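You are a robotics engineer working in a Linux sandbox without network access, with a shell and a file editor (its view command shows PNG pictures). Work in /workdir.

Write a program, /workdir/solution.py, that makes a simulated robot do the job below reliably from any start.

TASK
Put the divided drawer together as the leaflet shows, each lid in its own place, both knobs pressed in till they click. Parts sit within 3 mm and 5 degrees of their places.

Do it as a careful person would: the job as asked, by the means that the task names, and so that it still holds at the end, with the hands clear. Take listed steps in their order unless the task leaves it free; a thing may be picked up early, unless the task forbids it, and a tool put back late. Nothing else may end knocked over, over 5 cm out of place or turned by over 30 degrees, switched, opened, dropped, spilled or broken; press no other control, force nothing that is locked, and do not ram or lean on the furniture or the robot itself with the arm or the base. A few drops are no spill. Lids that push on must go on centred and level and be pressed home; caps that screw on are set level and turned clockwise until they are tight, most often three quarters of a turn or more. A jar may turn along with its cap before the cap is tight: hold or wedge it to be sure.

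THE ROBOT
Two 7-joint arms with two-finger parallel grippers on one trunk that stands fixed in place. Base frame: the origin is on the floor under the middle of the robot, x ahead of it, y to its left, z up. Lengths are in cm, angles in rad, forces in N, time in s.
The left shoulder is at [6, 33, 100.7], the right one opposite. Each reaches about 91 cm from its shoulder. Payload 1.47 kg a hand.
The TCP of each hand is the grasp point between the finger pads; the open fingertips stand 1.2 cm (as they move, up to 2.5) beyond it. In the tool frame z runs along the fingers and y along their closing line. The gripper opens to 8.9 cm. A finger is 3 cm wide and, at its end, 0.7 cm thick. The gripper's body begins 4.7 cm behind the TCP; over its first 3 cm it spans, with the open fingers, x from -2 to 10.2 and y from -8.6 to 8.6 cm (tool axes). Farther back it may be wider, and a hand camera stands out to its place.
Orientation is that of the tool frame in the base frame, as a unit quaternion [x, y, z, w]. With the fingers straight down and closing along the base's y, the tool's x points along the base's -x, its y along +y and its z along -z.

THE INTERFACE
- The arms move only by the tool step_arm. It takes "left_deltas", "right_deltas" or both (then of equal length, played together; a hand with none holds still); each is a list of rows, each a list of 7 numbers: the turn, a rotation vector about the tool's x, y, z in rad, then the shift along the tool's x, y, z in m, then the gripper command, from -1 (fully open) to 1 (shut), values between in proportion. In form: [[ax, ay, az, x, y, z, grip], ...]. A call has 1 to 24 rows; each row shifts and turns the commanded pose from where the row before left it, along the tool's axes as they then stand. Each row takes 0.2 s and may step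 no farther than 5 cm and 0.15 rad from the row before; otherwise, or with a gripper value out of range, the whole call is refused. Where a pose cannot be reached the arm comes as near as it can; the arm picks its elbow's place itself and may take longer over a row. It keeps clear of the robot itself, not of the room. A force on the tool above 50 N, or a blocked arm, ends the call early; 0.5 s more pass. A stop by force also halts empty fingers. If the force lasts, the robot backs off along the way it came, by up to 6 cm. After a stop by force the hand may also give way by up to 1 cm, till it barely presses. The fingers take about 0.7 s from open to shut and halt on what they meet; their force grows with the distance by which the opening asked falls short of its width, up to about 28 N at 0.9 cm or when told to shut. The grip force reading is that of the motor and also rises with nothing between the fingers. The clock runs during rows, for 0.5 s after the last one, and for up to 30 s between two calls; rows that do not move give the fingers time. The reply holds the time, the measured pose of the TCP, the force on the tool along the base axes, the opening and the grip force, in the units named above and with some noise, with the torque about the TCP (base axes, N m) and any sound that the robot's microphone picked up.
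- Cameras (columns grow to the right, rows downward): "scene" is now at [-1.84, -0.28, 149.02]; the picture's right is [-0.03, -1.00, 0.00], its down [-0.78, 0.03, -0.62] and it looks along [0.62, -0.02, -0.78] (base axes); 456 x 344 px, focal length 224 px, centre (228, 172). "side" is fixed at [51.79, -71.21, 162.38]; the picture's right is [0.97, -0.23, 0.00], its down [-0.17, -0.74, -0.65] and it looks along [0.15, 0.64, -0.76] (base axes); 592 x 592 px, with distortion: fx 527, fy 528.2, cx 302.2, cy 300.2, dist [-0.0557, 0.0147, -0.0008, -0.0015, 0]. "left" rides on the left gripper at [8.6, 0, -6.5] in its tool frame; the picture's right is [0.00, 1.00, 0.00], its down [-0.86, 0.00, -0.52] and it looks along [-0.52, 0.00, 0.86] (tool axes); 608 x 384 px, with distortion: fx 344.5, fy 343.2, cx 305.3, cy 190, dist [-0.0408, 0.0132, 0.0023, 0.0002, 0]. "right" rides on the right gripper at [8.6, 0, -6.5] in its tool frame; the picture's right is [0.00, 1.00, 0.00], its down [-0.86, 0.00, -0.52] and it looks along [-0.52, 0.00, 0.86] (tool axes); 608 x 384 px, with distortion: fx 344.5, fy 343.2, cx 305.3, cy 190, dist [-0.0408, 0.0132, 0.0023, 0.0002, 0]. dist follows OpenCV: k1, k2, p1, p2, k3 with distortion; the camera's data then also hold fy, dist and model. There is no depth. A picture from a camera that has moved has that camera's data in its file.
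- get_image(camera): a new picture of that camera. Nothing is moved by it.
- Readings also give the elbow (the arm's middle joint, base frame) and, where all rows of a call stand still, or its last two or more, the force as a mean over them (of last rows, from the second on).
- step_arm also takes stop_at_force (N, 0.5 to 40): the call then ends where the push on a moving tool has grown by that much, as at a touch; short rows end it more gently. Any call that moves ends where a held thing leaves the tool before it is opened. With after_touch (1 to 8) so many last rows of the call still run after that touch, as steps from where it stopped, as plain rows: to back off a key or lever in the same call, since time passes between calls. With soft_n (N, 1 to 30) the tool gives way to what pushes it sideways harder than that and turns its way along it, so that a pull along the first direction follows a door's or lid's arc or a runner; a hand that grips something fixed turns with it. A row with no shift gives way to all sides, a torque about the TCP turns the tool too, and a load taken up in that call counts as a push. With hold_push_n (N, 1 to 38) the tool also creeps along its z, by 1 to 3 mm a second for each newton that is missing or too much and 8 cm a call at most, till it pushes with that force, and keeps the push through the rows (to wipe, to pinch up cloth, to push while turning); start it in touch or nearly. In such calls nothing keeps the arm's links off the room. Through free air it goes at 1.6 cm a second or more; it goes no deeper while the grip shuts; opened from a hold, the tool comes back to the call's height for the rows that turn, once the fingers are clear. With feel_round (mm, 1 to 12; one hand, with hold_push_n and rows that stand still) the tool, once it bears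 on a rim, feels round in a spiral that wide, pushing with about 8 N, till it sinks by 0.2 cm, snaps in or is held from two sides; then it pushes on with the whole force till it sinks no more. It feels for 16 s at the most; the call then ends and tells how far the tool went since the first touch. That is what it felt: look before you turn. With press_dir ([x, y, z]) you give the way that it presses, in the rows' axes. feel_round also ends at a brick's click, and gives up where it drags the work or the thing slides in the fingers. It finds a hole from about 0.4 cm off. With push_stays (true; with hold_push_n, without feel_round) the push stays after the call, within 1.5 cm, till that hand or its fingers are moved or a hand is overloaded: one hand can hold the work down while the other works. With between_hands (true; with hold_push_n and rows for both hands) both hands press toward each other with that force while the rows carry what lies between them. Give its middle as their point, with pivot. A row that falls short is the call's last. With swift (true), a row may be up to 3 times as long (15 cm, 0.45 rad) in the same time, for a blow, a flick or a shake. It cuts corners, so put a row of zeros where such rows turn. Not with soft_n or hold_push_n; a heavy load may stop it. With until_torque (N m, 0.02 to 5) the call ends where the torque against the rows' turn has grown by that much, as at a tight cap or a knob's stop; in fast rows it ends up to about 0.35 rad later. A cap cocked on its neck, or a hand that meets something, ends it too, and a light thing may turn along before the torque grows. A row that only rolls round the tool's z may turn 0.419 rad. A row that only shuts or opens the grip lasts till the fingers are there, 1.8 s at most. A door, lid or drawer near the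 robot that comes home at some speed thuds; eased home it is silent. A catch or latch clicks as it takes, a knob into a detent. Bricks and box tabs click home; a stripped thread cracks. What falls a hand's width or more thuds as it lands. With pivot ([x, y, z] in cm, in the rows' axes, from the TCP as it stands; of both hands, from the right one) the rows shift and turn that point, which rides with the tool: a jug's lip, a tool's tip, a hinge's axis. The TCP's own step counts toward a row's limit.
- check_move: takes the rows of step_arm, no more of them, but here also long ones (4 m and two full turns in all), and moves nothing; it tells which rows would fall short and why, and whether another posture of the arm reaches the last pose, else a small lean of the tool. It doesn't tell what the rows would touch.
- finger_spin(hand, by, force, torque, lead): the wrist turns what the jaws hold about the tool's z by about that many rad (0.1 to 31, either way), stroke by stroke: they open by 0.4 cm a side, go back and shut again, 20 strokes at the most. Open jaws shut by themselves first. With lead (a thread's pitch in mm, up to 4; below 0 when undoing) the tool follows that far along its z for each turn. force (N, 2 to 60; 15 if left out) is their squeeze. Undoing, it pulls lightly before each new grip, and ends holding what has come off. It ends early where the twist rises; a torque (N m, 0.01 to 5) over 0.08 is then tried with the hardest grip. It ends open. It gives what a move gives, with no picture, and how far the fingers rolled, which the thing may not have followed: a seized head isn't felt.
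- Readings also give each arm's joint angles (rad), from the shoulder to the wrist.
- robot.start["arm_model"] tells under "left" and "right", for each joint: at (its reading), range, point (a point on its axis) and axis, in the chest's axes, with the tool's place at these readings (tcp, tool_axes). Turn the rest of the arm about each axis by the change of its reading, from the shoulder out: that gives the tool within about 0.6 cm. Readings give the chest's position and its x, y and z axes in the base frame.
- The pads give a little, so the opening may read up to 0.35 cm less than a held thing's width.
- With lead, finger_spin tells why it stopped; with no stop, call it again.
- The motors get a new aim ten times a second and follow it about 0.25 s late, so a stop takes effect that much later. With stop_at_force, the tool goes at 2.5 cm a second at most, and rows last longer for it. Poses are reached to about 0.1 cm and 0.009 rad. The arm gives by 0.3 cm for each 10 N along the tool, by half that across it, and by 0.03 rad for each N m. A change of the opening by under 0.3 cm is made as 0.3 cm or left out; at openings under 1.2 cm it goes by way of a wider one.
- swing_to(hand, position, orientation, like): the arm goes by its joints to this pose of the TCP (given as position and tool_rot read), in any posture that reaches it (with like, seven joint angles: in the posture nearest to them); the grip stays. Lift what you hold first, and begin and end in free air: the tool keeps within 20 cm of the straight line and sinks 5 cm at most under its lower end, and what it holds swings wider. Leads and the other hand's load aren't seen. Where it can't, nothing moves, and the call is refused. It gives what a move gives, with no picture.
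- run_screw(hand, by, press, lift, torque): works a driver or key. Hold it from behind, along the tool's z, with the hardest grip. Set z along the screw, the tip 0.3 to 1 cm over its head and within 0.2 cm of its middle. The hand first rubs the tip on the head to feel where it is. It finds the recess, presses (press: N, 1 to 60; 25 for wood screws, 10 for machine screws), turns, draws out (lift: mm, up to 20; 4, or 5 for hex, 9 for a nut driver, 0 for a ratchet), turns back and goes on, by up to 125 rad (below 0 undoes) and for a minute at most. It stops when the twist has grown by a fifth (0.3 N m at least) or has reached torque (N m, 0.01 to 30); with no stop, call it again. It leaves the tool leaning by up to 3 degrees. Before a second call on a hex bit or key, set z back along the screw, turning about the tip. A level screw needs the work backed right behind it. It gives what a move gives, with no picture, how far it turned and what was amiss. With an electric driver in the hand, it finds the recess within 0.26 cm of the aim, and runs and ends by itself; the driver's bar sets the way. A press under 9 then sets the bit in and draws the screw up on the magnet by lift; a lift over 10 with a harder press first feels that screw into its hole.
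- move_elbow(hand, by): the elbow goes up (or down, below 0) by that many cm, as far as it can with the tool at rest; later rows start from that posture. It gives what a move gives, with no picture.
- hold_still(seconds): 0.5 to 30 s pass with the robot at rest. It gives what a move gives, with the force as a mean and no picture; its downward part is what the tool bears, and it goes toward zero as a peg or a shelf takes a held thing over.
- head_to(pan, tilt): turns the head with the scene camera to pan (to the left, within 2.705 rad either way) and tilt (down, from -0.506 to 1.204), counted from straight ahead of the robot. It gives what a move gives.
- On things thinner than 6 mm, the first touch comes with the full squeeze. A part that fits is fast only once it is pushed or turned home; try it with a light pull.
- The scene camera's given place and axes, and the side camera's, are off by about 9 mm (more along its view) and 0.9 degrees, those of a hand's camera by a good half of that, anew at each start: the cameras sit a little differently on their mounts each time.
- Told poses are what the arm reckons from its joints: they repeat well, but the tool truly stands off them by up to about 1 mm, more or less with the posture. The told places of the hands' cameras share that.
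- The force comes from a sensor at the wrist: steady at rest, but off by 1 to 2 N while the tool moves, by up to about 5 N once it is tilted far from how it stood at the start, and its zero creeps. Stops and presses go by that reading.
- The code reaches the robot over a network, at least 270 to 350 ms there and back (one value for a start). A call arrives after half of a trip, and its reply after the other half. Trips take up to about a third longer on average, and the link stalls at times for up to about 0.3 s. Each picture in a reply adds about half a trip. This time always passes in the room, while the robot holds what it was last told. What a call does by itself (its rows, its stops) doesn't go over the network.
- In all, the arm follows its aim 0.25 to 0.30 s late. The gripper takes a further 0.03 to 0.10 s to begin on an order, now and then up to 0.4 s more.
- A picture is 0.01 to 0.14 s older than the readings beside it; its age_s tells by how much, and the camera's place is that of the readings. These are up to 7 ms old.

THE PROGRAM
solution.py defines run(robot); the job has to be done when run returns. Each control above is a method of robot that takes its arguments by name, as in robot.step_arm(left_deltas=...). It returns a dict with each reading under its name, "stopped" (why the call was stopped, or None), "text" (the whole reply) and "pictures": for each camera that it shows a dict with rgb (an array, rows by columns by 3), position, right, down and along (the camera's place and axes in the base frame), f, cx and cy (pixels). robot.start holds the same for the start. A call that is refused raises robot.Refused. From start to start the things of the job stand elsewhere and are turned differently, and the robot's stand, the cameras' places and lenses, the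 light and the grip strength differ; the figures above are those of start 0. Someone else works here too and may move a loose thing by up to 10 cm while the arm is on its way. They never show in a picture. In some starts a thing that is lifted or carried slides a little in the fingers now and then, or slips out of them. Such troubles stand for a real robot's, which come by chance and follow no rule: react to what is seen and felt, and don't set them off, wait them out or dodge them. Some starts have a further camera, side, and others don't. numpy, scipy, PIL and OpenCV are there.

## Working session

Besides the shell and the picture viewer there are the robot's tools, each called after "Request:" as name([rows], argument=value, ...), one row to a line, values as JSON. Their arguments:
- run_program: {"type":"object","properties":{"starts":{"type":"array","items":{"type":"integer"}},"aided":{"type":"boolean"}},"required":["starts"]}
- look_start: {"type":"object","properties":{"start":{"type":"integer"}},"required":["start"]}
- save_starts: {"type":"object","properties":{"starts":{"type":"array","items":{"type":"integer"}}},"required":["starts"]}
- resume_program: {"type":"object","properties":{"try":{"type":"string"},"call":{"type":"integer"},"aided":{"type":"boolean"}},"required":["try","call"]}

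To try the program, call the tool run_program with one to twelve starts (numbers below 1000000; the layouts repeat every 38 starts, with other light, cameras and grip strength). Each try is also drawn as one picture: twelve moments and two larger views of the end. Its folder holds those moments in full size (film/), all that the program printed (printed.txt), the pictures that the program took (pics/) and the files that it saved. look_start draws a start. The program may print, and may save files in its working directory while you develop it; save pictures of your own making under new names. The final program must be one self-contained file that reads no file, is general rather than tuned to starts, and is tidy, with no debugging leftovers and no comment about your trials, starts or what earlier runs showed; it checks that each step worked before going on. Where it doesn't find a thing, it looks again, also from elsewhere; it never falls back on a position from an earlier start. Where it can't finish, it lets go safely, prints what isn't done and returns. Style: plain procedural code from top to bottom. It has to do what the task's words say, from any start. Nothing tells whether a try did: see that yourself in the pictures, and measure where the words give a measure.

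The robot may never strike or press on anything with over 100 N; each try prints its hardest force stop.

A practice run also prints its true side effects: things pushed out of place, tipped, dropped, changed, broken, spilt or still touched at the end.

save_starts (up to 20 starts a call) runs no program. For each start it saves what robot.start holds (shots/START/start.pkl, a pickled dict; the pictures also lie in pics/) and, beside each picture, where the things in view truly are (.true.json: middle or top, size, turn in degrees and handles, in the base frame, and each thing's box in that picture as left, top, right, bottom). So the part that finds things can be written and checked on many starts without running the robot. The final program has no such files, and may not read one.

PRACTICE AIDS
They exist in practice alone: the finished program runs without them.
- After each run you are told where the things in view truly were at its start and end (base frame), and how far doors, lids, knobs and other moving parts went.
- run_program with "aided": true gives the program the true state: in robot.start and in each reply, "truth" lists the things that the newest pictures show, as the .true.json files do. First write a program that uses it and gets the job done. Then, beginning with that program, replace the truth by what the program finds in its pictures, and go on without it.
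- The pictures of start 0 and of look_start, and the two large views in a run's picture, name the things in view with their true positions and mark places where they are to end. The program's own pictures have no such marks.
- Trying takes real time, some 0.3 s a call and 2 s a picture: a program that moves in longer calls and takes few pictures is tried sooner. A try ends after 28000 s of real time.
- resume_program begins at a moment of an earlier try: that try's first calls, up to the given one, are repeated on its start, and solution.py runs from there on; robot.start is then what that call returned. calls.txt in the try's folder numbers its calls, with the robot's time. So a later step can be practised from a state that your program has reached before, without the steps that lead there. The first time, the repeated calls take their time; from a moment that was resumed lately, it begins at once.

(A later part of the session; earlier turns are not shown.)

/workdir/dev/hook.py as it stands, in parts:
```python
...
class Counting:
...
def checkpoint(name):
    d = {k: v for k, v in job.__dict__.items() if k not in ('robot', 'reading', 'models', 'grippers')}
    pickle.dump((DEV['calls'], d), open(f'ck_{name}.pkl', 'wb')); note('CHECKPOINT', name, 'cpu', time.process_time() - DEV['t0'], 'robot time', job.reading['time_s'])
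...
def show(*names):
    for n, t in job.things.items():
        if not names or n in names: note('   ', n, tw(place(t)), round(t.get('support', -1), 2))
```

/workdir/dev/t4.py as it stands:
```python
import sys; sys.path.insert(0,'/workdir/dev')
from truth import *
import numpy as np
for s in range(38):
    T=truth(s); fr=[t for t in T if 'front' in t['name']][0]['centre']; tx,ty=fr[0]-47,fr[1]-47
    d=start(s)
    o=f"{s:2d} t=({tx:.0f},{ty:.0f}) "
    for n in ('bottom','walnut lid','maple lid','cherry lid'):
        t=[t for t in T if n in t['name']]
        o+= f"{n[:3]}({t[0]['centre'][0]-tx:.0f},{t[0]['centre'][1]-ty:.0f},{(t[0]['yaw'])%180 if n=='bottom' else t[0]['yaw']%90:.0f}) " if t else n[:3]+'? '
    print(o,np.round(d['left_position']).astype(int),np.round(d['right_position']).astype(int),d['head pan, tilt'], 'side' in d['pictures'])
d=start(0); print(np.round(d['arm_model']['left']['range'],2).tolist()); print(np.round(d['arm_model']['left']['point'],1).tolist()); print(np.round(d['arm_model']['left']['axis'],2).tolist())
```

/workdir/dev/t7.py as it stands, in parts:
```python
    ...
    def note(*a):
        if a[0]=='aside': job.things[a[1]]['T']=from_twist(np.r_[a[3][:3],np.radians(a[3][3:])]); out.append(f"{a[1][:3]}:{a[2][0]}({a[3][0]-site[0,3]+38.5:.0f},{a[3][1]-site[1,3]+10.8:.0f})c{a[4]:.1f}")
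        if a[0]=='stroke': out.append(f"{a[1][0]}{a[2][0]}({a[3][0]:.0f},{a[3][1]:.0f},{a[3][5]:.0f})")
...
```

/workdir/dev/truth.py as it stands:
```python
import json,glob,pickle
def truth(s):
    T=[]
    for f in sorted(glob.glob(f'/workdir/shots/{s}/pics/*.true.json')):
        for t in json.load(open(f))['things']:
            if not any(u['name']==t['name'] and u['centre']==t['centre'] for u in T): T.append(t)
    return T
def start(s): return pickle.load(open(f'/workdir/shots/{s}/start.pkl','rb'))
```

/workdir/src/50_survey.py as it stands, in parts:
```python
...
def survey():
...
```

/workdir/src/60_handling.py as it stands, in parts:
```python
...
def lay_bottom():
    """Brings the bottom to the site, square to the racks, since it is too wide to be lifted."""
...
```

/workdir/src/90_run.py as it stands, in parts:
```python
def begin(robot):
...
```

```bash
cd /workdir; cat src/50_survey.py src/90_run.py; cat dev/hook.py dev/build.sh dev/off.py dev/vis.py
```

```text
# ---------------------------------------------------------------- finding things

RACKS = dict(left=(6.9, [("left side", -9.5, 0), ("long divider 1", -5, 0), ("long divider 2", -0.5, 0),
                         ("back", 4, 180), ("front", 9, 0)]),
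             right=(6.05, [("right side", 9, 0)] + [(f"short divider {k + 1}", 4.5 - 4.5 * k, 0) for k in range(4)]))
RACK_FLOOR = 0.6
LID_COLOURS = {"walnut lid": (0.45, 0.7), "maple lid": (0.05, 1.7), "cherry lid": (1.4, 1.0)}
ON_TABLE = [1.0, 1.0, 0.03, 0.1, 0.1, 5.0]


def make_models():
    models = {"bottom": bottom_model(), "left side": side_model(-1), "right side": side_model(1),
              "back": back_model(), "front": front_model(), "lid": lid_model(), "knob": knob_model(),
              "long divider": divider_model(26.1, COLUMNS, True), "short divider": divider_model(15.7, ROWS, False),
              "holder": holder_model(), "leaflet": leaflet_model()}
    models["lid"]["main"] = models["holder"]["main"] = 1
    return models


def model_for(name):
    return next(model for kind, model in job.models.items() if kind in name)


def add(name, T, parent=None, model=None):
    job.things[name] = body(name, model or model_for(name), T, parent)
    return job.things[name]


def riders(thing):
    return [other for other in job.things.values() if other["parent"] is thing]


def others(*things):
    return [other for other in job.things.values() if all(other is not thing for thing in things)]


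def thickness(model):
    return model["high"][1] - model["low"][1]


def rack_outlines(boards):
    return [(points, tangents, inside[:1]) for points, tangents, inside in
            (face_outline(board["model"], board["T"], 7) for board in boards)]


def find_rack(hand):
    """Finds the rack on the hand's side by the tops of its boards."""
    half, slots = RACKS[hand]
    rack = add(hand + " rack", np.eye(4), model=rack_model([(y, thickness(model_for(name))) for name, y, _ in slots], half))
    boards = [add(name, shift(0, y, RACK_FLOOR) @ turn(z=yaw), rack) for name, y, yaw in slots]
    for x, y in ((57, 32), (70, 32), (45, 32), (62, 50), (62, 15)):
        target = [x, np.sign(SHOULDERS[hand][1]) * y, TABLE]
        rack["T"] = np.eye(4)
        for view in look_at(hand, target, 48, lean=4):
            spots = around(target, 26, TABLE, 0.3)
            for _, T in search(view, rack_outlines(boards), spots, np.arange(-6, 7, 1.5), count=3):
                rack["T"] = T
                refine([view], boards, [(rack, [1, 1, 1, 0.3, 0.3, 2])], (5, 3))
                supports = [board["support"] for board in boards]
                note("rack", hand, _, tw(rack["T"]), np.round(supports, 2))
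                if min(supports) > 0.35 and np.mean(supports) > 0.55:
                    return
    raise Setback(f"the {hand} rack was not found")


def find_leaflet():
    """The leaflet stands behind the racks, where the arms have to keep clear of it."""
    middle = np.mean([job.things[hand + " rack"]["T"][:3, 3] for hand in HANDS], 0)
    model = job.models["leaflet"]
    outline = (model["points"][::12], model["tangents"][::12], np.zeros((0, 3)))
    spots = grid(middle[0] + np.array([6, 32]), middle[1] + np.array([-22, 22]), TABLE, 0.5)
    for pan, tilt in ((0, 0.75), (0.15, 0.6), (-0.15, 0.85)):
        job.reading = job.robot.head_to(pan=pan, tilt=tilt)
        picture = job.robot.get_image(camera="scene")["pictures"]["scene"]
        view = make_view(picture, body("mount", None, np.eye(4)), tools())
        for _, T in search(view, [outline], spots, np.arange(-24, 25, 3), count=3):
            leaflet = body("leaflet", model, T)
            fit([view], [leaflet], [leaflet], [(leaflet, [1, 1, 1, 0.5, 0.5, 2])], (4, 3))
            note("leaflet", _, tw(leaflet["T"]), leaflet["support"])
            if leaflet["support"] > 0.5:
                add("leaflet", leaflet["T"])
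                return
    raise Setback("the leaflet was not found")


def calibrate_with(hand, views, view):
    """Adds a view of the hand's rack to those that its camera's mount is fitted to, if it agrees with them."""
    mount, rack = job.mounts[hand], job.things[hand + " rack"]
    boards, tries = riders(rack), []
    spots, yaws = around(rack["T"][:3, 3], 2.4, rack["T"][2, 3], 0.12), heading(rack["T"]) + np.arange(-1.5, 2, 1)
    for _, T in [(0, rack["T"])] + search(view, rack_outlines(boards), spots, yaws, count=4, apart=0.4):
        view["error"]["T"] = inverse(view["told"]) @ rack["T"] @ inverse(T) @ view["told"]
        fit([view], boards, boards, [(view["error"], [1.0] * 6)], (6, 4, 3))
        tries.append((np.mean([board["support"] for board in boards]), view["error"]["T"]))
    view["support"], view["error"]["T"] = max(tries, key=lambda entry: entry[0])
    note("cal", hand, [t[0] for t in tries], tw(view["error"]["T"]))
    if view["support"] > max([0.6] + [0.82 * other["support"] for other in views]):
        views.append(view)
        rack["rest"] = shift(*rack["T"][:2, 3], TABLE) @ turn(z=heading(rack["T"]))
        free = [(mount, [0.5] * 6), (rack, [2, 2, 0.05, 0.05, 0.05, 2])]
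        fit(views, boards, boards, free + [(view["error"], [0.03] * 6) for view in views], (3, 2))


def calibrate(hand):
    """Finds how the camera truly sits on the hand, from views of its rack from several sides."""
    target, views = apply(job.things[hand + " rack"]["T"], [0, 0, 3]), []
    for away, yaw, lean, aside in ((30, 0, 0, 0), (28, 75, -15, 0), (24, 0, -20, 7), (27, -75, -15, 0), (26, 20, 15, -7),
                                   (24, -35, 5, 4), (24, 45, -5, -4), (32, -20, -10, 0)):
        for view in look_at(hand, target + [0, aside, 0], away, bearing(hand, target) + yaw, lean):
            calibrate_with(hand, views, view)
        if len(views) == 5:
            break
    note("mount", hand, tw(job.mounts[hand]["T"]), job.mounts[hand]["spread"], tw(job.things[hand + " rack"]["T"]))
    note("  errors", np.abs([tw(view["error"]["T"]) for view in views]).max(0))
    if len(views) < 3:
        raise Setback(f"the {hand} camera could not be calibrated")


def surroundings(view, thing):
    """The pixels of a ring on the table round the thing, as far as they are in sight."""
    low, high = thing["model"]["low"] - 1.5, thing["model"]["high"] + 1.5
    ring = grid((low[0], high[0]), (low[1], high[1]), 0, 0.4)
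    ring = ring[((ring[:, :2] < low[:2] + 0.7) | (ring[:, :2] > high[:2] - 0.7)).any(1)]
    pixels = pixels_of(view, apply(thing["T"], ring))
    return pixels[sample(1 - covered_mask(view, others(thing)), pixels) > 0.5]


def lid_colour(view, lid, mat):
    """How red and how light the lid is against the mat's pixels."""
    plate = pixels_of(view, apply(lid["T"], box((-1.8, 1.8), (-1.8, 0, 1.8), [LID_TOP])))
    red, green, _ = np.median(sample(view["rgb"], plate), 0) / np.median(sample(view["rgb"], mat), 0)
    return np.array([2.5 * (red - green), green])


def spot_things(view, kind, centre, radius, but=None):
    """Things of a kind that lie on the mat near `centre`, besides those already known; the best first."""
    model, found = model_for(kind), []
    yaws = dict(lid=np.arange(0, 90, 7.5), bottom=np.arange(-90, 90, 2.0), holder=np.arange(-6, 7, 3.0))[kind]
    spots = around(centre, radius, TABLE, 0.25)
    for score, T in search(view, [face_outline(model)], spots, yaws, others(but), 4 if kind == "lid" else 2):
        thing = body(kind, model, T)
        if score > 0.55:
            fit([view], [thing], [thing] + others(but), [(thing, ON_TABLE)], (5, 3, 2))
            ring = surroundings(view, thing)
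            mat = ring[sample(wood_mask(view), ring) < 0.5] if len(ring) else ring
            note("spot", kind, round(score, 2), tw(thing["T"]), round(thing["support"], 2), thing["seen"], len(mat), len(ring))
            if score > 0.7 and thing["support"] > 0.6 and len(mat) > 0.65 * len(ring) + 10:
                thing["colour"] = lid_colour(view, thing, mat)
                found.append(thing)
    return found


def spot_loose(view, centre, radius):
    """Adds the bottom, the knobs' holder and the lids that the view shows and that are not yet known."""
    for kind in ("bottom", "holder"):
        if kind not in job.things:
            job.things.update({kind: thing for thing in spot_things(view, kind, centre, radius)[:1]})
    for lid in spot_things(view, "lid", centre, radius) if len(lids()) < 3 else []:
        job.things[f"lid {len(lids())}"] = lid


def lids():
    return [thing for name, thing in job.things.items() if "lid" in name]


def name_lids():
    """Gives the three woods to the lids that match them best."""
    found = [job.things.pop(name) for name in list(job.things) if "lid" in name]
    note("colours", *[lid["colour"] for lid in found])
    best = min(itertools.permutations(found, 3), key=lambda order: sum(
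        np.sum((lid["colour"] - colour) ** 2) for lid, colour in zip(order, LID_COLOURS.values())))
    for lid, name in zip(best, LID_COLOURS):
        lid["name"], job.things[name] = name, lid


def nearer_hand(point):
    return min(HANDS, key=lambda hand: np.linalg.norm(np.asarray(point) - SHOULDERS[hand]))


def table_views():
    """Looks over the table, a part at a time: yields each view and the point that it is aimed at."""
    left, right = (job.things[hand + " rack"]["T"][:3, 3] for hand in HANDS)
    middle = (left + right) / 2
    targets = [right + [-10, 0, 0], right + [2, -18, 0], right + [2, 16, 0], middle + [-2, 0, 0], middle + [-12, 8, 0],
               middle + [10, 6, 0], left + [-12, 0, 0], left + [0, 16, 0], right + [14, 0, 0]]
    for away, yaw in ((42, 0), (34, 50)):
        for target in targets:
            hand = nearer_hand(target)
            for view in look_at(hand, target, away, yaw):
                yield view, target


def survey():
    for hand in HANDS:
        unwind(hand)
    for hand in HANDS:
        find_rack(hand)
    park("right")
    find_leaflet()
    for hand in HANDS:
        calibrate(hand)
    for view, target in table_views():
        spot_loose(view, target, 22)
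        if "bottom" in job.things and "holder" in job.things and len(lids()) >= 3:
            return name_lids()
    raise Setback("the bottom, the knobs' holder or a lid was not found")


def begin(robot):
    job.__dict__.clear()
    job.robot, job.reading, job.busy = robot, robot.start, None
    job.grips = {hand: -1.0 for hand in HANDS}
    job.mounts = {hand: dict(body("mount", None, np.eye(4)), rest=np.eye(4)) for hand in HANDS}
    job.models, job.grippers, job.things = make_models(), {}, {}


# ---- development hooks (not part of the final program)
import pickle, time, os
np.set_printoptions(precision=3, suppress=True, linewidth=200)
def tw(T):
    t = to_twist(T); return np.r_[t[:3], np.degrees(t[3:])]
DEV = dict(calls=0, t0=time.process_time())
def note(*a):
    print(f"[{DEV['calls']}]", *[round(float(x), 3) if isinstance(x, (float, np.floating)) else np.array(x) if isinstance(x, list) else x for x in a], file=DEV.get('out') or open('log.txt', 'a'))
class Counting:
    def __init__(s, r): s._r = r; s.start = r.start; s.Refused = r.Refused
    def __getattr__(s, n):
        f = getattr(s._r, n)
        def g(**k):
            DEV['calls'] += 1
            r = f(**k)
            if r.get('stopped'): note('STOP', n, r['stopped'][:150])
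            t = r.get('text', '')
            for l in t.split('\n'):
                if 'sound' in l.lower() or 'click' in l.lower() or 'thud' in l.lower() or 'heard' in l.lower(): note('SOUND', l[:200])
            return r
        return g
def things_state():
    return {n: (t['T'].copy(), t['parent']['name'] if isinstance(t['parent'], dict) else t['parent']) for n, t in job.things.items()}
_look = look
def look(hand):
    v = _look(hand)
    pickle.dump(dict(hand=hand, told=v['told'], hands=v['hands'], mount=v['mount']['T'], opening=opening(hand), things=things_state()), open(f"view{DEV['calls']:03d}.pkl", 'wb'))
    return v
def checkpoint(name):
    d = {k: v for k, v in job.__dict__.items() if k not in ('robot', 'reading', 'models', 'grippers')}
    pickle.dump((DEV['calls'], d), open(f'ck_{name}.pkl', 'wb')); note('CHECKPOINT', name, 'cpu', time.process_time() - DEV['t0'], 'robot time', job.reading['time_s'])
def restore(robot, path):
    begin(robot)
    n, d = pickle.load(open(path, 'rb')); job.__dict__.update(d); DEV['calls'] = n
    for t in job.things.values():
        if 'rack' not in t['name']: t['model'] = model_for(t['name'])
def show(*names):
    for n, t in job.things.items():
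        if not names or n in names: note('   ', n, tw(place(t)), round(t.get('support', -1), 2))
#!/bin/bash
# dev/build.sh tail.py  -> solution.py with dev hooks
cd /workdir; cat src/*.py dev/hook.py "$@" > solution.py; python3 -c "import ast;ast.parse(open('solution.py').read())"
import sys,glob,json,pickle,time
from PIL import Image
exec(open('/workdir/dev/vis.py').read())
exec(open('/workdir/dev/hook.py').read().replace("pickle.dump(dict(hand","(dict(hand"))
DEV['out']=sys.stdout
class R_: start={}; Refused=Exception
begin(R_())
def rundir(run): return glob.glob(f'/workdir/runs/{run}*')[0]
def views_in(run): return sorted(int(f.split('view')[-1][:-4]) for f in glob.glob(rundir(run)+'/view*.pkl'))
def set_hands(hands,op=None):
    r=dict(job.reading)
    for h,T in hands.items():
        r[h+'_position']=T[:3,3]; r[h+'_tool_rot']=Rotation.from_matrix(T[:3,:3]).as_quat(); r[h+'_gripper_width']=8.88
    if op: r[op[0]+'_gripper_width']=op[1]
    job.reading=r
def load_view(run,n,state=False):
    d=pickle.load(open(rundir(run)+f'/view{n:03d}.pkl','rb')); h=d['hand']
    f=[g[:-5] for g in sorted(glob.glob(rundir(run)+f'/pics/*_{h}.json')) if np.abs(np.array(json.load(open(g))['position'])-d['told'][:3,3]).max()<1e-3]
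    f=f[min(len(f)-1,sum(1 for m in views_in(run) if m<n and len(f)>1 and np.abs(pickle.load(open(rundir(run)+f'/view{m:03d}.pkl','rb'))['told'][:3,3]-d['told'][:3,3]).max()<1e-3))]
    pic=json.load(open(f+'.json')); pic['rgb']=np.array(Image.open(f+'.png').convert('RGB'))
    set_hands(d['hands'],(h,d['opening']))
    if state:
        job.things={}; job.mounts[h]['T']=d['mount']
        for name,(T,p) in d['things'].items():
            m=None
            if 'rack' in name:
                half,slots=RACKS[name.split()[0]]; m=rack_model([(y,thickness(model_for(k))) for k,y,_ in slots],half)
            add(name,T,p,m)
        for t in job.things.values():
            if t['parent'] and t['parent'] not in HANDS: t['parent']=job.things[t['parent']]
    return make_view(pic,job.mounts[h],d['hands'],h,[body('fingers',gripper_at(d['opening'])['fingers'],np.eye(4),h)])
def overlay(run,ns,cols=2,scale=1.2,out='/workdir/v/a.png'):
    ims=[]
    for n in ns:
        v=load_view(run,n,True); T=list(job.things.values()); im=draw(v,T,T,scale); cv2.putText(im,str(n),(4,16),0,.6,(255,255,0),2); ims.append(im)
    save(ims,cols,out)
import glob,pickle,time
for f in sorted(glob.glob('/workdir/src/*.py')): exec(compile(open(f).read(),f,'exec'))
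np.set_printoptions(precision=3, suppress=True, linewidth=170)
def tw(T): t=to_twist(T); return np.r_[t[:3],np.degrees(t[3:])]
def draw(view,targets,things,scale=2,crop=None,matches=None):
    im=cv2.resize(view['rgb'],None,fx=scale,fy=scale,interpolation=cv2.INTER_CUBIC)
    for e in match(view,targets,things,3):
        mis,_=match_rows(e,{}); ok=((np.abs(mis)<1.0)&(e['weights']>0.1)).any(1)
        px=project(view,apply(seen_place(view,e['thing']),e['thing']['model']['points'][e['index']]))
        for p,o in zip(px,ok): cv2.circle(im,tuple(int(x) for x in np.round(((p+0.5)*scale-0.5)*16)),14,(0,255,0) if o else (255,0,255),-1,cv2.LINE_AA,4)
    if crop: im=im[int(crop[1]*scale):int(crop[3]*scale),int(crop[0]*scale):int(crop[2]*scale)]
    return im
def save(ims,cols,out):
    h=max(i.shape[0] for i in ims);w=max(i.shape[1] for i in ims)
    W=np.zeros((h*((len(ims)+cols-1)//cols),w*cols,3),'u1')
    for k,i in enumerate(ims): W[h*(k//cols):h*(k//cols)+i.shape[0],w*(k%cols):w*(k%cols)+i.shape[1]]=i
    cv2.imwrite(out,W[:,:,::-1])
```

```bash
cd /workdir; cat src/60_handling.py; cat dev/t7.py; cat dev/r3.py | head -60
```

```text
# ---------------------------------------------------------------- taking and carrying

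def nudge(hand, *offsets, pace=0.15, rest=2, **options):
    """Shifts the tool by each of the offsets (base axes) from where it is, whatever it bears on."""
    return move(hand, *[shift(*offset) @ tool(hand) for offset in offsets], pace=pace, rest=rest, **options)


def touch(hand, offset, push=3.0, pace=0.15):
    """Moves by the offset until something pushes back. Tells whether it did."""
    stopped = nudge(hand, offset, pace=pace, rest=0, stop_at_force=push)
    if stopped and "left the tool" in stopped:
        raise Setback("the part left the fingers")
    return bool(stopped)


def pinch(width, tips, yaw=0.0, tilt=0.0):
    """The tool's pose with the middle of its fingertips at `tips`."""
    return shift(*tips) @ pointing(yaw, tilt) @ shift(z=-fingertip(width))


def grasps_of(thing):
    """The width to grip, and ways to grip as (cost, tool pose in the thing's frame)."""
    model = thing["model"]
    if "lid" in thing["name"]:
        return PEG, [(tilt / 6 + 0.3 * (yaw % 90 > 0), turn(z=yaw) @ pinch(
            PEG, [0.025 * tilt, 0, LID_TOP + 0.25 + 1.55 * np.sin(np.radians(tilt))], 0, tilt))
            for yaw in range(0, 360, 15) for tilt in (0, 10, 18, 26, 34, 42)]
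    if "knob" in thing["name"]:
        return KNOB, [(abs(tilt) / 6, pinch(KNOB, [KNOB_HEAD - 0.1, 0, 0], 0, tilt) @ shift(z=1.1))
                      for tilt in (0, 10, 20, 30)]
    width, top = thickness(model), model["high"][2]
    middle = (model["low"][0] + model["high"][0]) / 2 * ("side" in thing["name"])
    return width, [(abs(tilt) / 8 + abs(along) / 2 + 3.3 - depth,
                    pinch(width, [middle + along, 0, top - depth / 2], yaw, tilt) @ shift(z=depth / 2))
                   for yaw in (0, 180) for tilt in (0, 8, 15, 22, 30, -8, -15, -22, -30)
                   for along in (0, -2.5, 2.5) for depth in (3.3, 2.5, 1.8)]


def plan_grasp(thing, goals, rise):
    """The easiest (cost, hand, grasp, goal) that can take the thing, raise it and set it at one of the goals."""
    width, grasps = grasps_of(thing)
    here, options = place(thing), []
    for hand, (cost, grasp), goal in itertools.product(HANDS, grasps, goals):
        spare = min(reach_left(hand, shift(z=z) @ T @ grasp) for T, z in ((here, 0), (here, 3), (goal, 0), (goal, rise)))
        if spare > 0.4:
            cost += max(0, 3 - spare) + max(abs(roll(hand, T @ grasp)) for T in (here, goal)) / 120
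            options.append((cost, hand, grasp, goal))
    for option in sorted(options, key=lambda option: option[0])[:150]:
        _, _, grasp, goal = option
        if room(here @ grasp, width + 1.6, [thing]) > 0.1 and room(goal @ grasp, width + 0.8, [thing]) > 0.1:
            return option
    return None


def take(hand, thing, grasp):
    """Grips the thing, after a last look at it from just above."""
    width = grasps_of(thing)[0]
    set_opening(hand, OPEN)
    travel(hand, lifted(hand, shift(z=5) @ place(thing) @ grasp, 0))
    before = place(thing)
    refine([look(hand)], [thing], [(thing, play_of(thing))])
    note("take", thing["name"], hand, tw(inverse(before) @ place(thing)), thing["support"], thing["seen"])
    if thing["support"] < 0.5:
        raise Setback(f"the {thing['name']} is not where it was")
    target = place(thing) @ grasp
    set_opening(hand, width + 1.6)
    go(hand, shift(z=3.5) @ target, rest=1)
    if move(hand, target, pace=0.5, stop_at_force=6):
        nudge(hand, [0, 0, 4], pace=1)
        raise Setback(f"the fingers met something at the {thing['name']}")
    set_opening(hand, 0)
    play(hand, [], rest=2)
    note("gripped", opening(hand), job.reading[hand + "_grasp_force"], force(hand))
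    if abs(opening(hand) - width) > 0.35:
        set_opening(hand, width + 1.6)
        nudge(hand, [0, 0, 5], pace=1)
        raise Setback(f"the fingers did not close on the {thing['name']}")
    thing["T"], thing["parent"] = centred(inverse(tool(hand)) @ place(thing), thing), hand


def centred(T, thing):
    """A pose in the tool's frame, as the flat pads square it up."""
    if "lid" in thing["name"]:
        return shift(y=-T[1, 3]) @ T
    across = T[:3, 1] * np.sign(T[1, 1])
    T = pose(rotation(np.cross(across, [0, 1, 0])) @ T[:3, :3], T[:3, 3])
    return shift(y=-T[1, 3]) @ T


def play_of(thing):
    """How far a thing may be off along and about its own axes, where it rests or is held."""
    if thing["parent"] in HANDS:
        if "lid" in thing["name"]:
            return [0.2, 0.2, 0.15, 1.5, 1.5, 5]
        return [0.2, 0.05, 0.15, 0.15, 4 if "knob" in thing["name"] else 0.5, 0.4]
    if thing["parent"] is None:
        return ON_TABLE
    return [0.4, 0.2, 0.05, 0.4, 3 if "knob" in thing["name"] else 0.1, 0.5]


def let_go(hand, parent=None):
    """Opens the fingers a little and draws them up, clear of the thing."""
    thing = held_by(hand)
    thing["T"], thing["parent"] = (inverse(place(parent)) if parent else np.eye(4)) @ place(thing), parent
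    set_opening(hand, grasps_of(thing)[0] + 0.9)
    if nudge(hand, [0, 0, 4.5], pace=0.8, rest=0):
        nudge(hand, [0, 0, 3], pace=0.8, rest=0)
    set_opening(hand, OPEN)


def level(T, z):
    return shift(T[0, 3], T[1, 3], z) @ turn(z=heading(T))


def find_again(thing, kind):
    """Looks for a lid or the bottom where it last lay, and then all over the table."""
    last = place(thing)[:3, 3] * [1, 1, 0] + [0, 0, TABLE]
    hand = job.busy if job.busy and np.linalg.norm(last - SHOULDERS[job.busy]) < 75 else nearer_hand(last)
    nearby = ((view, last) for yaw in (0, 45) for view in look_at(hand, last, 36, bearing(hand, last) / 2 + yaw))
    for view, target in itertools.chain(nearby, table_views()):
        found = spot_things(view, kind, target, 18, thing)
        if found:
            thing["T"], thing["parent"] = min(found, key=lambda other: distance(other["T"], place(thing)))["T"], None
            return
    raise Setback(f"the {thing['name']} was not found")


# ---------------------------------------------------------------- step 1: the bottom

def drawer_site():
    """Where the drawer is built: between the knobs' holder and the left rack, with its front to the robot."""
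    holder, rack = job.things["holder"], job.things["left rack"]
    left, right = rack["T"][1, 3] + rack["model"]["low"][1], holder["T"][1, 3] + holder["model"]["high"][1]
    return shift(holder["T"][0, 3] + 4.5, (left + right) / 2 + 0.6, TABLE)


def work_area():
    return body("work area", solid([box((-13, 20), (-15.3, 15.3), (0, 7))], spacing=1.0), drawer_site())


def move_lid_aside(lid):
    """Sets a lid down on a free spot outside the work area, as near to the drawer as may be."""
    site, holder = drawer_site(), job.things["holder"]["T"]
    left, right = (job.things[hand + " rack"]["T"][1, 3] for hand in HANDS)
    spots = grid(holder[0, 3] + np.array([-1.5, 14]), (right - 21, left + 17.5), TABLE, 1.5)
    obstacles = others(lid) + [work_area()]
    for spot in sorted(spots, key=lambda spot: np.linalg.norm((spot - site[:3, 3]) * [2, 1, 0])):
        if gap(lid["model"], shift(*spot), obstacles) > 2.0:
            plan = plan_grasp(lid, [shift(*spot) @ turn(z=yaw) for yaw in (0, 90, 180, 270)], 3)
            if plan:
                break
    else:
        raise Setback(f"there is no room to set the {lid['name']} aside")
    _, hand, grasp, goal = plan
    note("aside", lid["name"], hand, tw(goal), plan[0])
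    take(hand, lid, grasp)
    travel(hand, shift(z=0.8) @ goal @ inverse(lid["T"]))
    touch(hand, [0, 0, -1.3])
    let_go(hand)
    find_again(lid, "lid")


def bottom_fits(poses, margin=0.5):
    """Whether the bottom, led through the poses, stays on the mat and clear of everything else."""
    bottom = job.things["bottom"]
    edge, rest = drawer_site()[0, 3] - 10, others(bottom)
    margin = min(margin, gap(bottom["model"], bottom["T"], rest) - 0.1)
    edge = min(edge, apply(bottom["T"], bottom["model"]["corners"])[:, 0].min() - 0.1)
    return all(apply(T, bottom["model"]["corners"])[:, 0].min() > edge and gap(bottom["model"], T, rest) > margin
               for T in reversed(poses))


def plan_stroke(poses, contacts, margin):
    """The easiest (hand, tool pose in the bottom's frame) among the contacts that can go through the poses."""
    options = []
    for hand, (cost, contact) in itertools.product(HANDS, contacts):
        spare = min(reach_left(hand, T @ contact) for T in (poses[0], poses[-1], shift(z=3) @ poses[0]))
        if spare > 0.8:
            options.append((cost + max(0, 4 - spare) + 0.5 * (hand != job.busy), hand, contact))
    for _, hand, contact in sorted(options, key=lambda option: option[0])[:12]:
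        if all(gap(gripper_at(OPEN), T @ contact, others(job.things["bottom"])) > margin for T in poses[::2] + poses[-1:]):
            return hand, contact
    return None


def plan_drag(goal):
    """A drag of the bottom in a straight line, with the open fingers pressed on its top."""
    start = job.things["bottom"]["T"]
    poses = [start] + line(start, pose(start[:3, :3], goal), 2.0)
    contacts = [(tilt / 8 + np.hypot(x, y) / 4 + abs(wrap(yaw)) / 90, shift(x, y) @ turn(z=yaw - heading(start)) @
                 pinch(OPEN, [0, 0, FLOOR + 1.55 * np.sin(np.radians(tilt))], 0, tilt))
                for x, y in ((0, 0), (0, 6), (0, -6)) for yaw in range(-90, 91, 30) for tilt in (0, 12, 24, 36)]
    stroke = bottom_fits(poses, 0.2) and plan_stroke(poses, contacts, 0.5)
    return stroke and (*stroke, poses)


def plan_turn(start, angle):
    """A turn of the bottom, with the open fingers pushing near one end of a long edge."""
    for side in (1, -1):
        pivot = shift(y=-21 * side * np.sign(angle))
        poses = [start @ pivot @ turn(z=a) @ inverse(pivot) for a in np.linspace(0, angle, int(abs(angle) / 2.5) + 2)]
        tips = [side * (BOTTOM_HALF[0] + 1.5), 7 * side * np.sign(angle), 0.35]
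        contacts = [(0, pinch(OPEN, tips, yaw)) for yaw in (0, 180)]
        stroke = plan_stroke([start @ shift(x=0.7 * side)] + poses, contacts, 0.4)
        if stroke and bottom_fits(poses[::2] + poses[-1:]):
            yield (*stroke, [start @ shift(x=0.7 * side)] + poses)


def drag_bottom(hand, contact, poses):
    travel(hand, shift(z=1) @ poses[0] @ contact, rest=0)
    if not touch(hand, [0, 0, -1.6], 4, pace=0.2):
        raise Setback("the bottom is not where it was")
    play(hand, [], rest=3, hold_push_n=22)
    move(hand, shift(*(poses[-1] - poses[0])[:3, 3]) @ tool(hand), pace=0.6, rest=1, hold_push_n=22)
    nudge(hand, [0, 0, 2], pace=0.7, rest=0)


def push_bottom(hand, contact, poses):
    travel(hand, shift(z=1.5) @ poses[0] @ contact, rest=0)
    if move(hand, poses[0] @ contact, pace=0.3, stop_at_force=4):
        raise Setback("the bottom is not where it was")
    move(hand, *[T @ contact for T in poses[1:]], pace=0.6, rest=1, stop_at_force=12)
    move(hand, poses[-1] @ inverse(poses[1]) @ poses[0] @ contact, shift(z=2) @ tool(hand), pace=0.7)


def next_stroke(site):
    """The next push or drag that brings the bottom nearer to the site."""
    start = job.things["bottom"]["T"]
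    wanted = -wrap(heading(start), 180)
    if abs(wanted) > 2:
        middle = site[:3, 3] + [5, -1, 0]
        spots = sorted(around(middle, 6, TABLE, 2), key=lambda spot: np.linalg.norm(spot - start[:3, 3]))
        for most in (24, 16, 9, 5):
            angle = np.clip(wanted, -most, most)
            turns = list(plan_turn(start, angle)) or list(plan_turn(start, 0.65 * angle) if abs(angle) > 15 else [])
            if turns:
                return push_bottom, min(turns, key=lambda stroke: np.linalg.norm(stroke[2][-1][:3, 3] - middle))
            for spot in spots:
                there = pose(start[:3, :3], spot)
                if distance(there, start) > 1.5 and bottom_fits([there], 1.0) and any(plan_turn(there, angle)):
                    drag = plan_drag(spot)
                    if drag:
                        return drag_bottom, drag
    else:
        for goal in (site[:3, 3], site[:3, 3] + [6, 0, 0], [start[0, 3], site[1, 3], TABLE]):
            drag = np.linalg.norm(goal - start[:3, 3]) > 0.3 and plan_drag(goal)
            if drag:
                return drag_bottom, drag
    raise Setback("the bottom is hemmed in")


def lay_bottom():
    """Brings the bottom to the site, square to the racks, since it is too wide to be lifted."""
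    bottom, site = job.things["bottom"], drawer_site()
    for lid in lids():
        if gap(lid["model"], lid["T"], [work_area()]) < 0.3:
            move_lid_aside(lid)
    for _ in range(24):
        find_again(bottom, "bottom")
        bottom["T"] = level(bottom["T"], TABLE) @ turn(z=wrap(heading(bottom["T"]), 180) - heading(bottom["T"]))
        note("bottom at", tw(inverse(site) @ bottom["T"]), "cpu", time.process_time() - DEV["t0"])
        if abs(heading(bottom["T"])) < 2.5 and (np.abs(bottom["T"][:2, 3] - site[:2, 3]) < [0.7, 0.35]).all():
            return
        stroke, plan = next_stroke(site)
        note("stroke", stroke.__name__, plan[0], tw(inverse(site) @ plan[2][-1]))
        stroke(*plan)
        bottom["T"] = plan[2][-1]
    raise Setback("the bottom could not be brought to its place")


# offline: simulate the bottom planner on all layouts with true poses
exec(open('/workdir/dev/off.py').read())
sys.path.insert(0,'/workdir/dev')
from truth import *
LEAF=pickle.load(open('/workdir/dev/leaf.pkl','rb'))
def setup(s):
    T=truth(s); fr=[t for t in T if 'front' in t['name']][0]['centre']; tx,ty=fr[0]-47,fr[1]-47
    job.things={}; set_hands({h:parking(h) for h in HANDS}); job.busy=None
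    for h,c in (('left',(47,38)),('right',(50,-25.5))):
        half,slots=RACKS[h]; r=add(h+' rack',shift(c[0]+tx,c[1]+ty,74),model=rack_model([(y,thickness(model_for(k))) for k,y,_ in slots],half))
        for name,y,yaw in slots: add(name,shift(0,y,RACK_FLOOR)@turn(z=yaw),r)
    add('holder',shift(34+tx,-10.5+ty,74)); add('leaflet',LEAF[s])
    for t in T:
        if 'lid' in t['name']: add(t['name'],shift(*t['centre'][:2],74)@turn(z=t['yaw']))
        if 'bottom' in t['name']: add('bottom',shift(*t['centre'][:2],74)@turn(z=wrap(t['yaw']-90,180)))
if __name__=='__main__':
  for s in map(int,sys.argv[1:]) if sys.argv[1:] else range(38):
    setup(s); site=drawer_site(); out=[]; t0=time.time()
    take=lambda *a:None; travel=lambda *a,**k:None; touch=lambda *a,**k:True; let_go=lambda *a:None; find_again=lambda *a:None
    def note(*a):
        if a[0]=='aside': job.things[a[1]]['T']=from_twist(np.r_[a[3][:3],np.radians(a[3][3:])]); out.append(f"{a[1][:3]}:{a[2][0]}({a[3][0]-site[0,3]+38.5:.0f},{a[3][1]-site[1,3]+10.8:.0f})c{a[4]:.1f}")
        if a[0]=='stroke': out.append(f"{a[1][0]}{a[2][0]}({a[3][0]:.0f},{a[3][1]:.0f},{a[3][5]:.0f})")
    def drag_bottom(h,*a): job.busy=h
    def push_bottom(h,*a): job.busy=h
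    try: lay_bottom()
    except Setback as e: out.append('FAIL '+str(e))
    print(s,f'{time.time()-t0:.0f}s',' '.join(out))
def run(robot):
    restore(Counting(robot), '/workdir/runs/009_start12/ck_survey.pkl')
    h = 'left'
    travel(h, shift(45, 10, 88) @ pointing(-90))
    def st(row, n=1):
        job.reading = job.robot.step_arm(left_deltas=[list(row) + [-1]] * n + [[0] * 6 + [-1]])
        note(np.array(job.reading['left_position']), np.array(job.reading['left_tool_rot']), np.array(job.reading['left_joint angles']))
    note('z small')
    for i in range(12): st([0, 0, 0, 0, 0, 0.0003])
    note('z 0.25')
    for i in range(8): st([0, 0, 0, 0, 0, 0.0025])
    note('x small')
    for i in range(12): st([0, 0, 0, 0.0003, 0, 0])
    note('y 0.25')
    for i in range(6): st([0, 0, 0, 0, 0.0025, 0])
    note('rz 0.02')
    for i in range(6): st([0, 0, 0.02, 0, 0, 0])
    note('rx 0.02')
    for i in range(4): st([0.02, 0, 0, 0, 0, 0])
```

View /workdir/start0/pics/000_side.png

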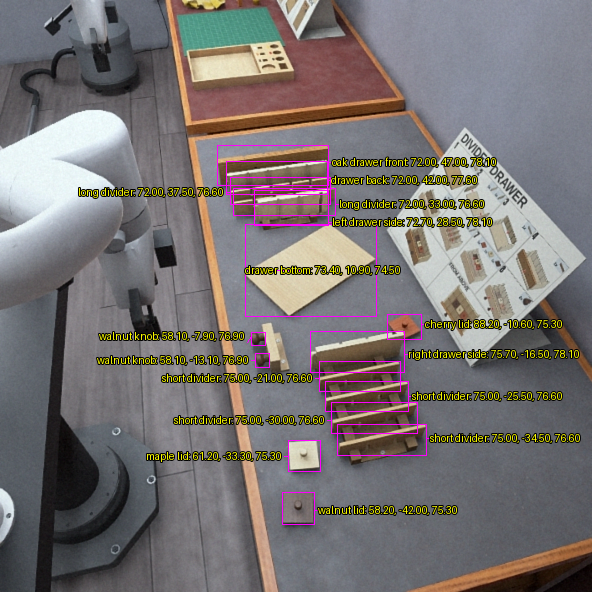

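```bash
cd /workdir; cat > dev/r4.py <<'EOF'
def run(robot):
    begin(Counting(robot))
    try:
        survey()
        checkpoint('survey')
        lay_bottom()
        show()
        checkpoint('bottom')
    except Setback as e:
        note('SETBACK', e); print('setback', e)
EOF
dev/build.sh dev/r4.py; python3 dev/t4.py 2>/dev/null | head -45
```

```text
 0 t=(25,0) bot(48,11,27) wal(33,-42,77) map(36,-33,82) che(63,-11,14)  [ 34  61 105] [ 42 -20 106] [-0.033, 0.897] True
 1 t=(10,0) bot(46,7,112) wal(64,-43,12) map(34,-36,80) che(43,-41,24)  [ 43  16 101] [ 57 -23  99] [0.061, 0.906] True
 2 t=(15,0) bot(49,2,122) wal(40,-43,47) map(57,-46,68) che(33,-25,80)  [ 47  18 106] [ 56 -28 100] [0.058, 0.873] True
 3 t=(20,10) bot(54,5,88) wal(38,-44,51) map(52,-42,29) che(36,10,67)  [54 33 98] [ 48 -62 103] [0.164, 0.852] True
 4 t=(20,0) bot(47,12,173) wal(55,-43,6) map(36,-24,41) che(44,-10,28)  [ 33  62 103] [ 44 -15 106] [0.094, 0.857] True
 5 t=(25,5) bot(46,8,141) wal(32,-30,24) map(34,-41,59) che(34,-20,59)  [ 41  21 105] [ 45 -12  99] [-0.009, 0.653] True
 6 t=(20,0) bot(42,5,150) wal(36,-39,76) map(55,-41,19) che(36,-21,29)  [ 42  20 102] [ 48 -23  99] [0.079, 0.869] True
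 7 t=(15,-5) bot(40,7,124) wal(49,-46,16) map(32,-28,67) che(62,12,78)  [ 45  12 105] [ 40 -24 106] [0.049, 0.902] True
 8 t=(20,-10) bot(45,18,1) wal(44,4,38) map(44,-45,81) che(35,-33,25)  [ 43  17 106] [ 51 -33  99] [0.03, 0.874] True
 9 t=(15,-5) bot(47,13,16) wal(35,-37,56) map(55,-8,76) che(45,-44,18)  [ 45  26 105] [ 60 -26  98] [0.01, 0.92] True
10 t=(15,-5) bot(55,7,81) wal(33,-28,17) map(57,-44,74) che(39,-42,62)  [61 24 99] [ 41 -21 109] [-0.04, 0.869] True
11 t=(15,-5) bot(53,-1,93) wal(34,-30,11) map(36,-40,59) che(34,1,62)  [ 45   9 103] [ 46 -21  99] [0.007, 0.88] True
12 t=(0,0) bot(54,16,6) wal(36,-26,25) map(36,-39,83) che(46,-47,59)  [ 42  19 101] [ 45 -11 102] [0.016, 0.972] True
13 t=(20,0) bot(56,5,109) wal(36,-32,64) map(41,-43,82) che(39,16,6)  [ 43  18 104] [ 43 -17 106] [0.014, 0.822] True
14 t=(15,0) bot(48,8,80) wal(32,-25,8) map(32,-45,52) che(36,-35,6)  [ 36  15 109] [ 36 -60 108] [0.024, 0.908] True
15 t=(15,-5) bot(55,9,85) wal(31,1,79) map(48,-44,37) che(36,9,63)  [ 43  18 100] [ 42 -20 104] [-0.003, 0.883] True
16 t=(25,10) bot(50,4,77) wal(40,-43,22) map(54,-48,55) che(34,18,2)  [ 42  20 103] [ 38 -56 107] [0.206, 0.864] True
17 t=(10,10) bot(46,2,108) wal(37,-28,83) map(52,-49,79) che(30,-22,85)  [ 46  27 103] [ 39  -7 108] [0.169, 0.927] True
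18 t=(15,-5) bot(45,12,155) wal(53,-49,86) map(34,-33,24) che(36,-21,24)  [ 44  14 105] [ 40 -23 105] [0.042, 0.881] True
19 t=(25,-5) bot(50,7,8) wal(45,-8,73) map(34,-22,82) che(46,-46,68)  [ 45  67 100] [ 35 -61 105] [0.122, 0.976] True
20 t=(0,0) bot(42,10,96) wal(36,-38,59) map(58,-45,15) che(56,-8,60)  [ 44  15 102] [ 36 -14 108] [0.033, 0.977] True
21 t=(15,0) bot(47,10,153) wal(47,-44,35) map(39,-43,0) che(30,-29,45)  [ 42  19 107] [ 43 -16 101] [0.035, 0.878] True
22 t=(20,0) bot(60,6,81) wal(34,6,65) map(37,-23,65) che(44,8,45)  [ 42  19 103] [ 59 -27  98] [0.08, 0.656] True
23 t=(15,-5) bot(49,13,19) wal(51,-44,38) map(30,-26,7) che(36,-43,71)  [ 43  18 103] [ 44 -15  99] [-0.148, 0.745] True
24 t=(10,0) bot(41,8,59) wal(34,-41,31) map(53,-48,54) che(60,-4,14)  [ 41  21 108] [ 48 -19  98] [-0.026, 0.93] True
25 t=(15,-5) bot(53,9,72) wal(34,-24,10) map(36,-31,0) che(37,-46,51)  [ 42  19 102] [ 34 -61 103] [-0.047, 0.86] True
26 t=(15,10) bot(52,6,10) wal(42,-44,46) map(32,-40,33) che(34,-23,26)  [ 41  22 105] [ 44 -15 107] [0.173, 0.897] True
27 t=(15,-5) bot(56,4,90) wal(43,-43,73) map(31,-28,62) che(32,1,81)  [ 44  15 100] [ 41 -22 106] [-0.047, 0.862] True
28 t=(15,-5) bot(42,2,166) wal(33,-22,56) map(33,-32,20) che(32,-45,77)  [ 44  16 100] [ 42 -25 106] [0.023, 0.78] True
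29 t=(20,0) bot(42,5,121) wal(33,-47,33) map(58,-43,68) che(36,-23,70)  [ 42  18 103] [ 35 -60 105] [0.11, 0.668] True
30 t=(20,-10) bot(41,12,6) wal(37,-25,29) map(45,-8,74) che(55,-9,21)  [ 45  12 103] [ 34 -62 103] [0.007, 0.864] True
31 t=(20,-5) bot(55,2,172) wal(31,-25,63) map(35,-40,78) che(43,-44,15)  [ 43  17 101] [ 47 -31 102] [-0.175, 0.654] True
32 t=(25,-5) bot(43,10,79) wal(38,-43,7) map(47,-9,69) che(34,-21,40)  [44 16 99] [ 44 -68 101] [0.026, 0.853] True
33 t=(20,10) bot(54,0,171) wal(34,-28,44) map(45,-47,13) che(35,5,45)  [ 41  21 107] [ 44 -13 103] [0.166, 0.7] True
34 t=(20,10) bot(41,6,134) wal(48,-46,89) map(36,-35,84) che(33,-21,65)  [ 45  29 101] [ 44 -15 104] [0.183, 0.728] True
35 t=(15,-5) bot(55,12,8) wal(44,-45,12) map(36,-20,77) che(31,-29,37)  [52 19 98] [ 42 -20 104] [-0.073, 0.88] True
36 t=(25,5) bot(44,3,122) wal(35,-25,47) map(59,-44,43) che(35,-37,11)  [ 54  32 100] [ 44 -15 102] [0.243, 0.731] True
37 t=(15,-5) bot(42,8,124) wal(34,-28,69) map(34,-37,53) che(34,-20,5)  [ 43  18 103] [ 43 -17 104] [0.047, 0.887] True
[[-3.05, 3.05], [-2.02, 2.06], [-3.05, 3.05], [-0.05, 3.16], [-3.05, 3.05], [-1.66, 3.11], [-3.05, 3.05]]
[[6.0, 33.0, 0.0], [6.0, 33.0, 0.0], [-0.0, 28.1, 28.2], [3.6, 31.7, 29.6], [28.7, 56.2, 29.1], [28.7, 56.2, 29.1], [34.1, 61.5, 19.4]]
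[[0.0, 0.0, -1.0], [-0.63, 0.78, 0.0], [0.21, 0.17, -0.96], [-0.7, 0.71, -0.03], [-0.7, -0.68, 0.24], [-0.7, 0.72, -0.0], [-0.0, 0.0, 1.0]]
```

Request:
run_program(starts=[16,20])

```text
start 16: the program ran to its end; ended at 133 s after 51 calls; force stops 1, the hardest at 64 N; side effects: drawer lid cherry is still touched; picture: runs/011_start16/film.png
truly, at the start (base frame, cm): drawer bottom middle [74.9, 14.1, 74.5], turned -103.0 degrees; left drawer side middle [72.7, 38.5, 78.1], turned -90.0 degrees; right drawer side middle [75.7, -6.5, 78.1], turned -90.0 degrees; drawer back middle [72.0, 52.0, 77.6], turned 0.0 degrees; oak drawer front middle [72.0, 57.0, 78.1], turned 0.0 degrees; long divider middle [72.0, 47.5, 76.6], turned 0.0 degrees; long divider middle [72.0, 43.0, 76.6], turned 0.0 degrees; short divider middle [75.0, -11.0, 76.6], turned 0.0 degrees; short divider middle [75.0, -15.5, 76.6], turned 0.0 degrees; short divider middle [75.0, -20.0, 76.6], turned 0.0 degrees; short divider middle [75.0, -24.5, 76.6], turned 0.0 degrees; walnut lid middle [64.7, -33.4, 75.3], turned 112.0 degrees; maple lid middle [78.6, -37.5, 75.3], turned 55.0 degrees; cherry lid middle [59.3, 28.0, 75.3], turned -178.0 degrees; walnut knob middle [58.1, 2.1, 76.9], turned -90.0 degrees; walnut knob middle [58.1, -3.1, 76.9], turned -90.0 degrees
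truly, at the end (base frame, cm): drawer bottom middle [74.9, 14.1, 74.5], turned -103.0 degrees; left drawer side middle [72.7, 38.5, 78.1], turned -90.0 degrees; right drawer side middle [75.7, -6.5, 78.1], turned -90.0 degrees; drawer back middle [72.0, 52.0, 77.6], turned 0.0 degrees; oak drawer front middle [72.0, 57.0, 78.1], turned 0.0 degrees; long divider middle [72.0, 47.5, 76.6], turned 0.0 degrees; long divider middle [72.1, 43.1, 77.4], turned 0.0 degrees; short divider middle [75.0, -11.0, 76.6], turned 0.0 degrees; short divider middle [75.0, -15.5, 76.6], turned 0.0 degrees; short divider middle [75.0, -20.0, 76.6], turned 0.0 degrees; short divider middle [75.0, -24.5, 76.6], turned 0.0 degrees; walnut lid middle [64.7, -33.4, 75.3], turned 112.0 degrees; maple lid middle [78.6, -37.5, 75.3], turned 55.0 degrees; cherry lid middle [59.7, 41.9, 79.3], turned -176.0 degrees; walnut knob middle [58.1, 2.1, 76.9], turned -90.0 degrees; walnut knob middle [58.1, -3.1, 76.9], turned -90.0 degrees
setback the left arm was stopped: stopped in row 12 (left hand): the force on the tool passed its limit at 64 N (the readings are from after the stop); the commanded pose is now the measured one

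start 20: the program ran to its end; ended at 410 s after 180 calls; force stops 0; side effects: none; picture: runs/011_start20/film.png
truly, at the start (base frame, cm): drawer bottom middle [41.6, 9.8, 74.5], turned 96.0 degrees; left drawer side middle [47.7, 28.5, 78.1], turned -90.0 degrees; right drawer side middle [50.7, -16.5, 78.1], turned -90.0 degrees; drawer back middle [47.0, 42.0, 77.6], turned 0.0 degrees; oak drawer front middle [47.0, 47.0, 78.1], turned 0.0 degrees; long divider middle [47.0, 37.5, 76.6], turned 0.0 degrees; long divider middle [47.0, 33.0, 76.6], turned 0.0 degrees; short divider middle [50.0, -21.0, 76.6], turned 0.0 degrees; short divider middle [50.0, -25.5, 76.6], turned 0.0 degrees; short divider middle [50.0, -30.0, 76.6], turned 0.0 degrees; short divider middle [50.0, -34.5, 76.6], turned 0.0 degrees; walnut lid middle [35.8, -38.1, 75.3], turned 59.0 degrees; maple lid middle [58.4, -44.8, 75.3], turned -165.0 degrees; cherry lid middle [56.1, -8.4, 75.3], turned 150.0 degrees; walnut knob middle [33.1, -7.9, 76.9], turned -90.0 degrees; walnut knob middle [33.1, -13.1, 76.9], turned -90.0 degrees
truly, at the end (base frame, cm): drawer bottom middle [38.5, 10.8, 74.5], turned 90.0 degrees; left drawer side middle [47.7, 28.5, 78.1], turned -90.0 degrees; right drawer side middle [50.7, -16.5, 78.1], turned -90.0 degrees; drawer back middle [47.0, 42.0, 77.6], turned 0.0 degrees; oak drawer front middle [47.0, 47.0, 78.1], turned 0.0 degrees; long divider middle [47.0, 37.5, 76.6], turned 0.0 degrees; long divider middle [47.0, 33.0, 76.6], turned 0.0 degrees; short divider middle [50.0, -21.0, 76.6], turned 0.0 degrees; short divider middle [50.0, -25.5, 76.6], turned 0.0 degrees; short divider middle [50.0, -30.0,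 76.6], turned 0.0 degrees; short divider middle [50.0, -34.5, 76.6], turned 0.0 degrees; walnut lid middle [35.8, -38.1, 75.3], turned 59.0 degrees; maple lid middle [58.4, -44.8, 75.3], turned -165.0 degrees; cherry lid middle [56.1, -8.4, 75.3], turned 150.0 degrees; walnut knob middle [33.1, -7.9, 76.9], turned -90.0 degrees; walnut knob middle [33.1, -13.1, 76.9], turned -90.0 degrees
```

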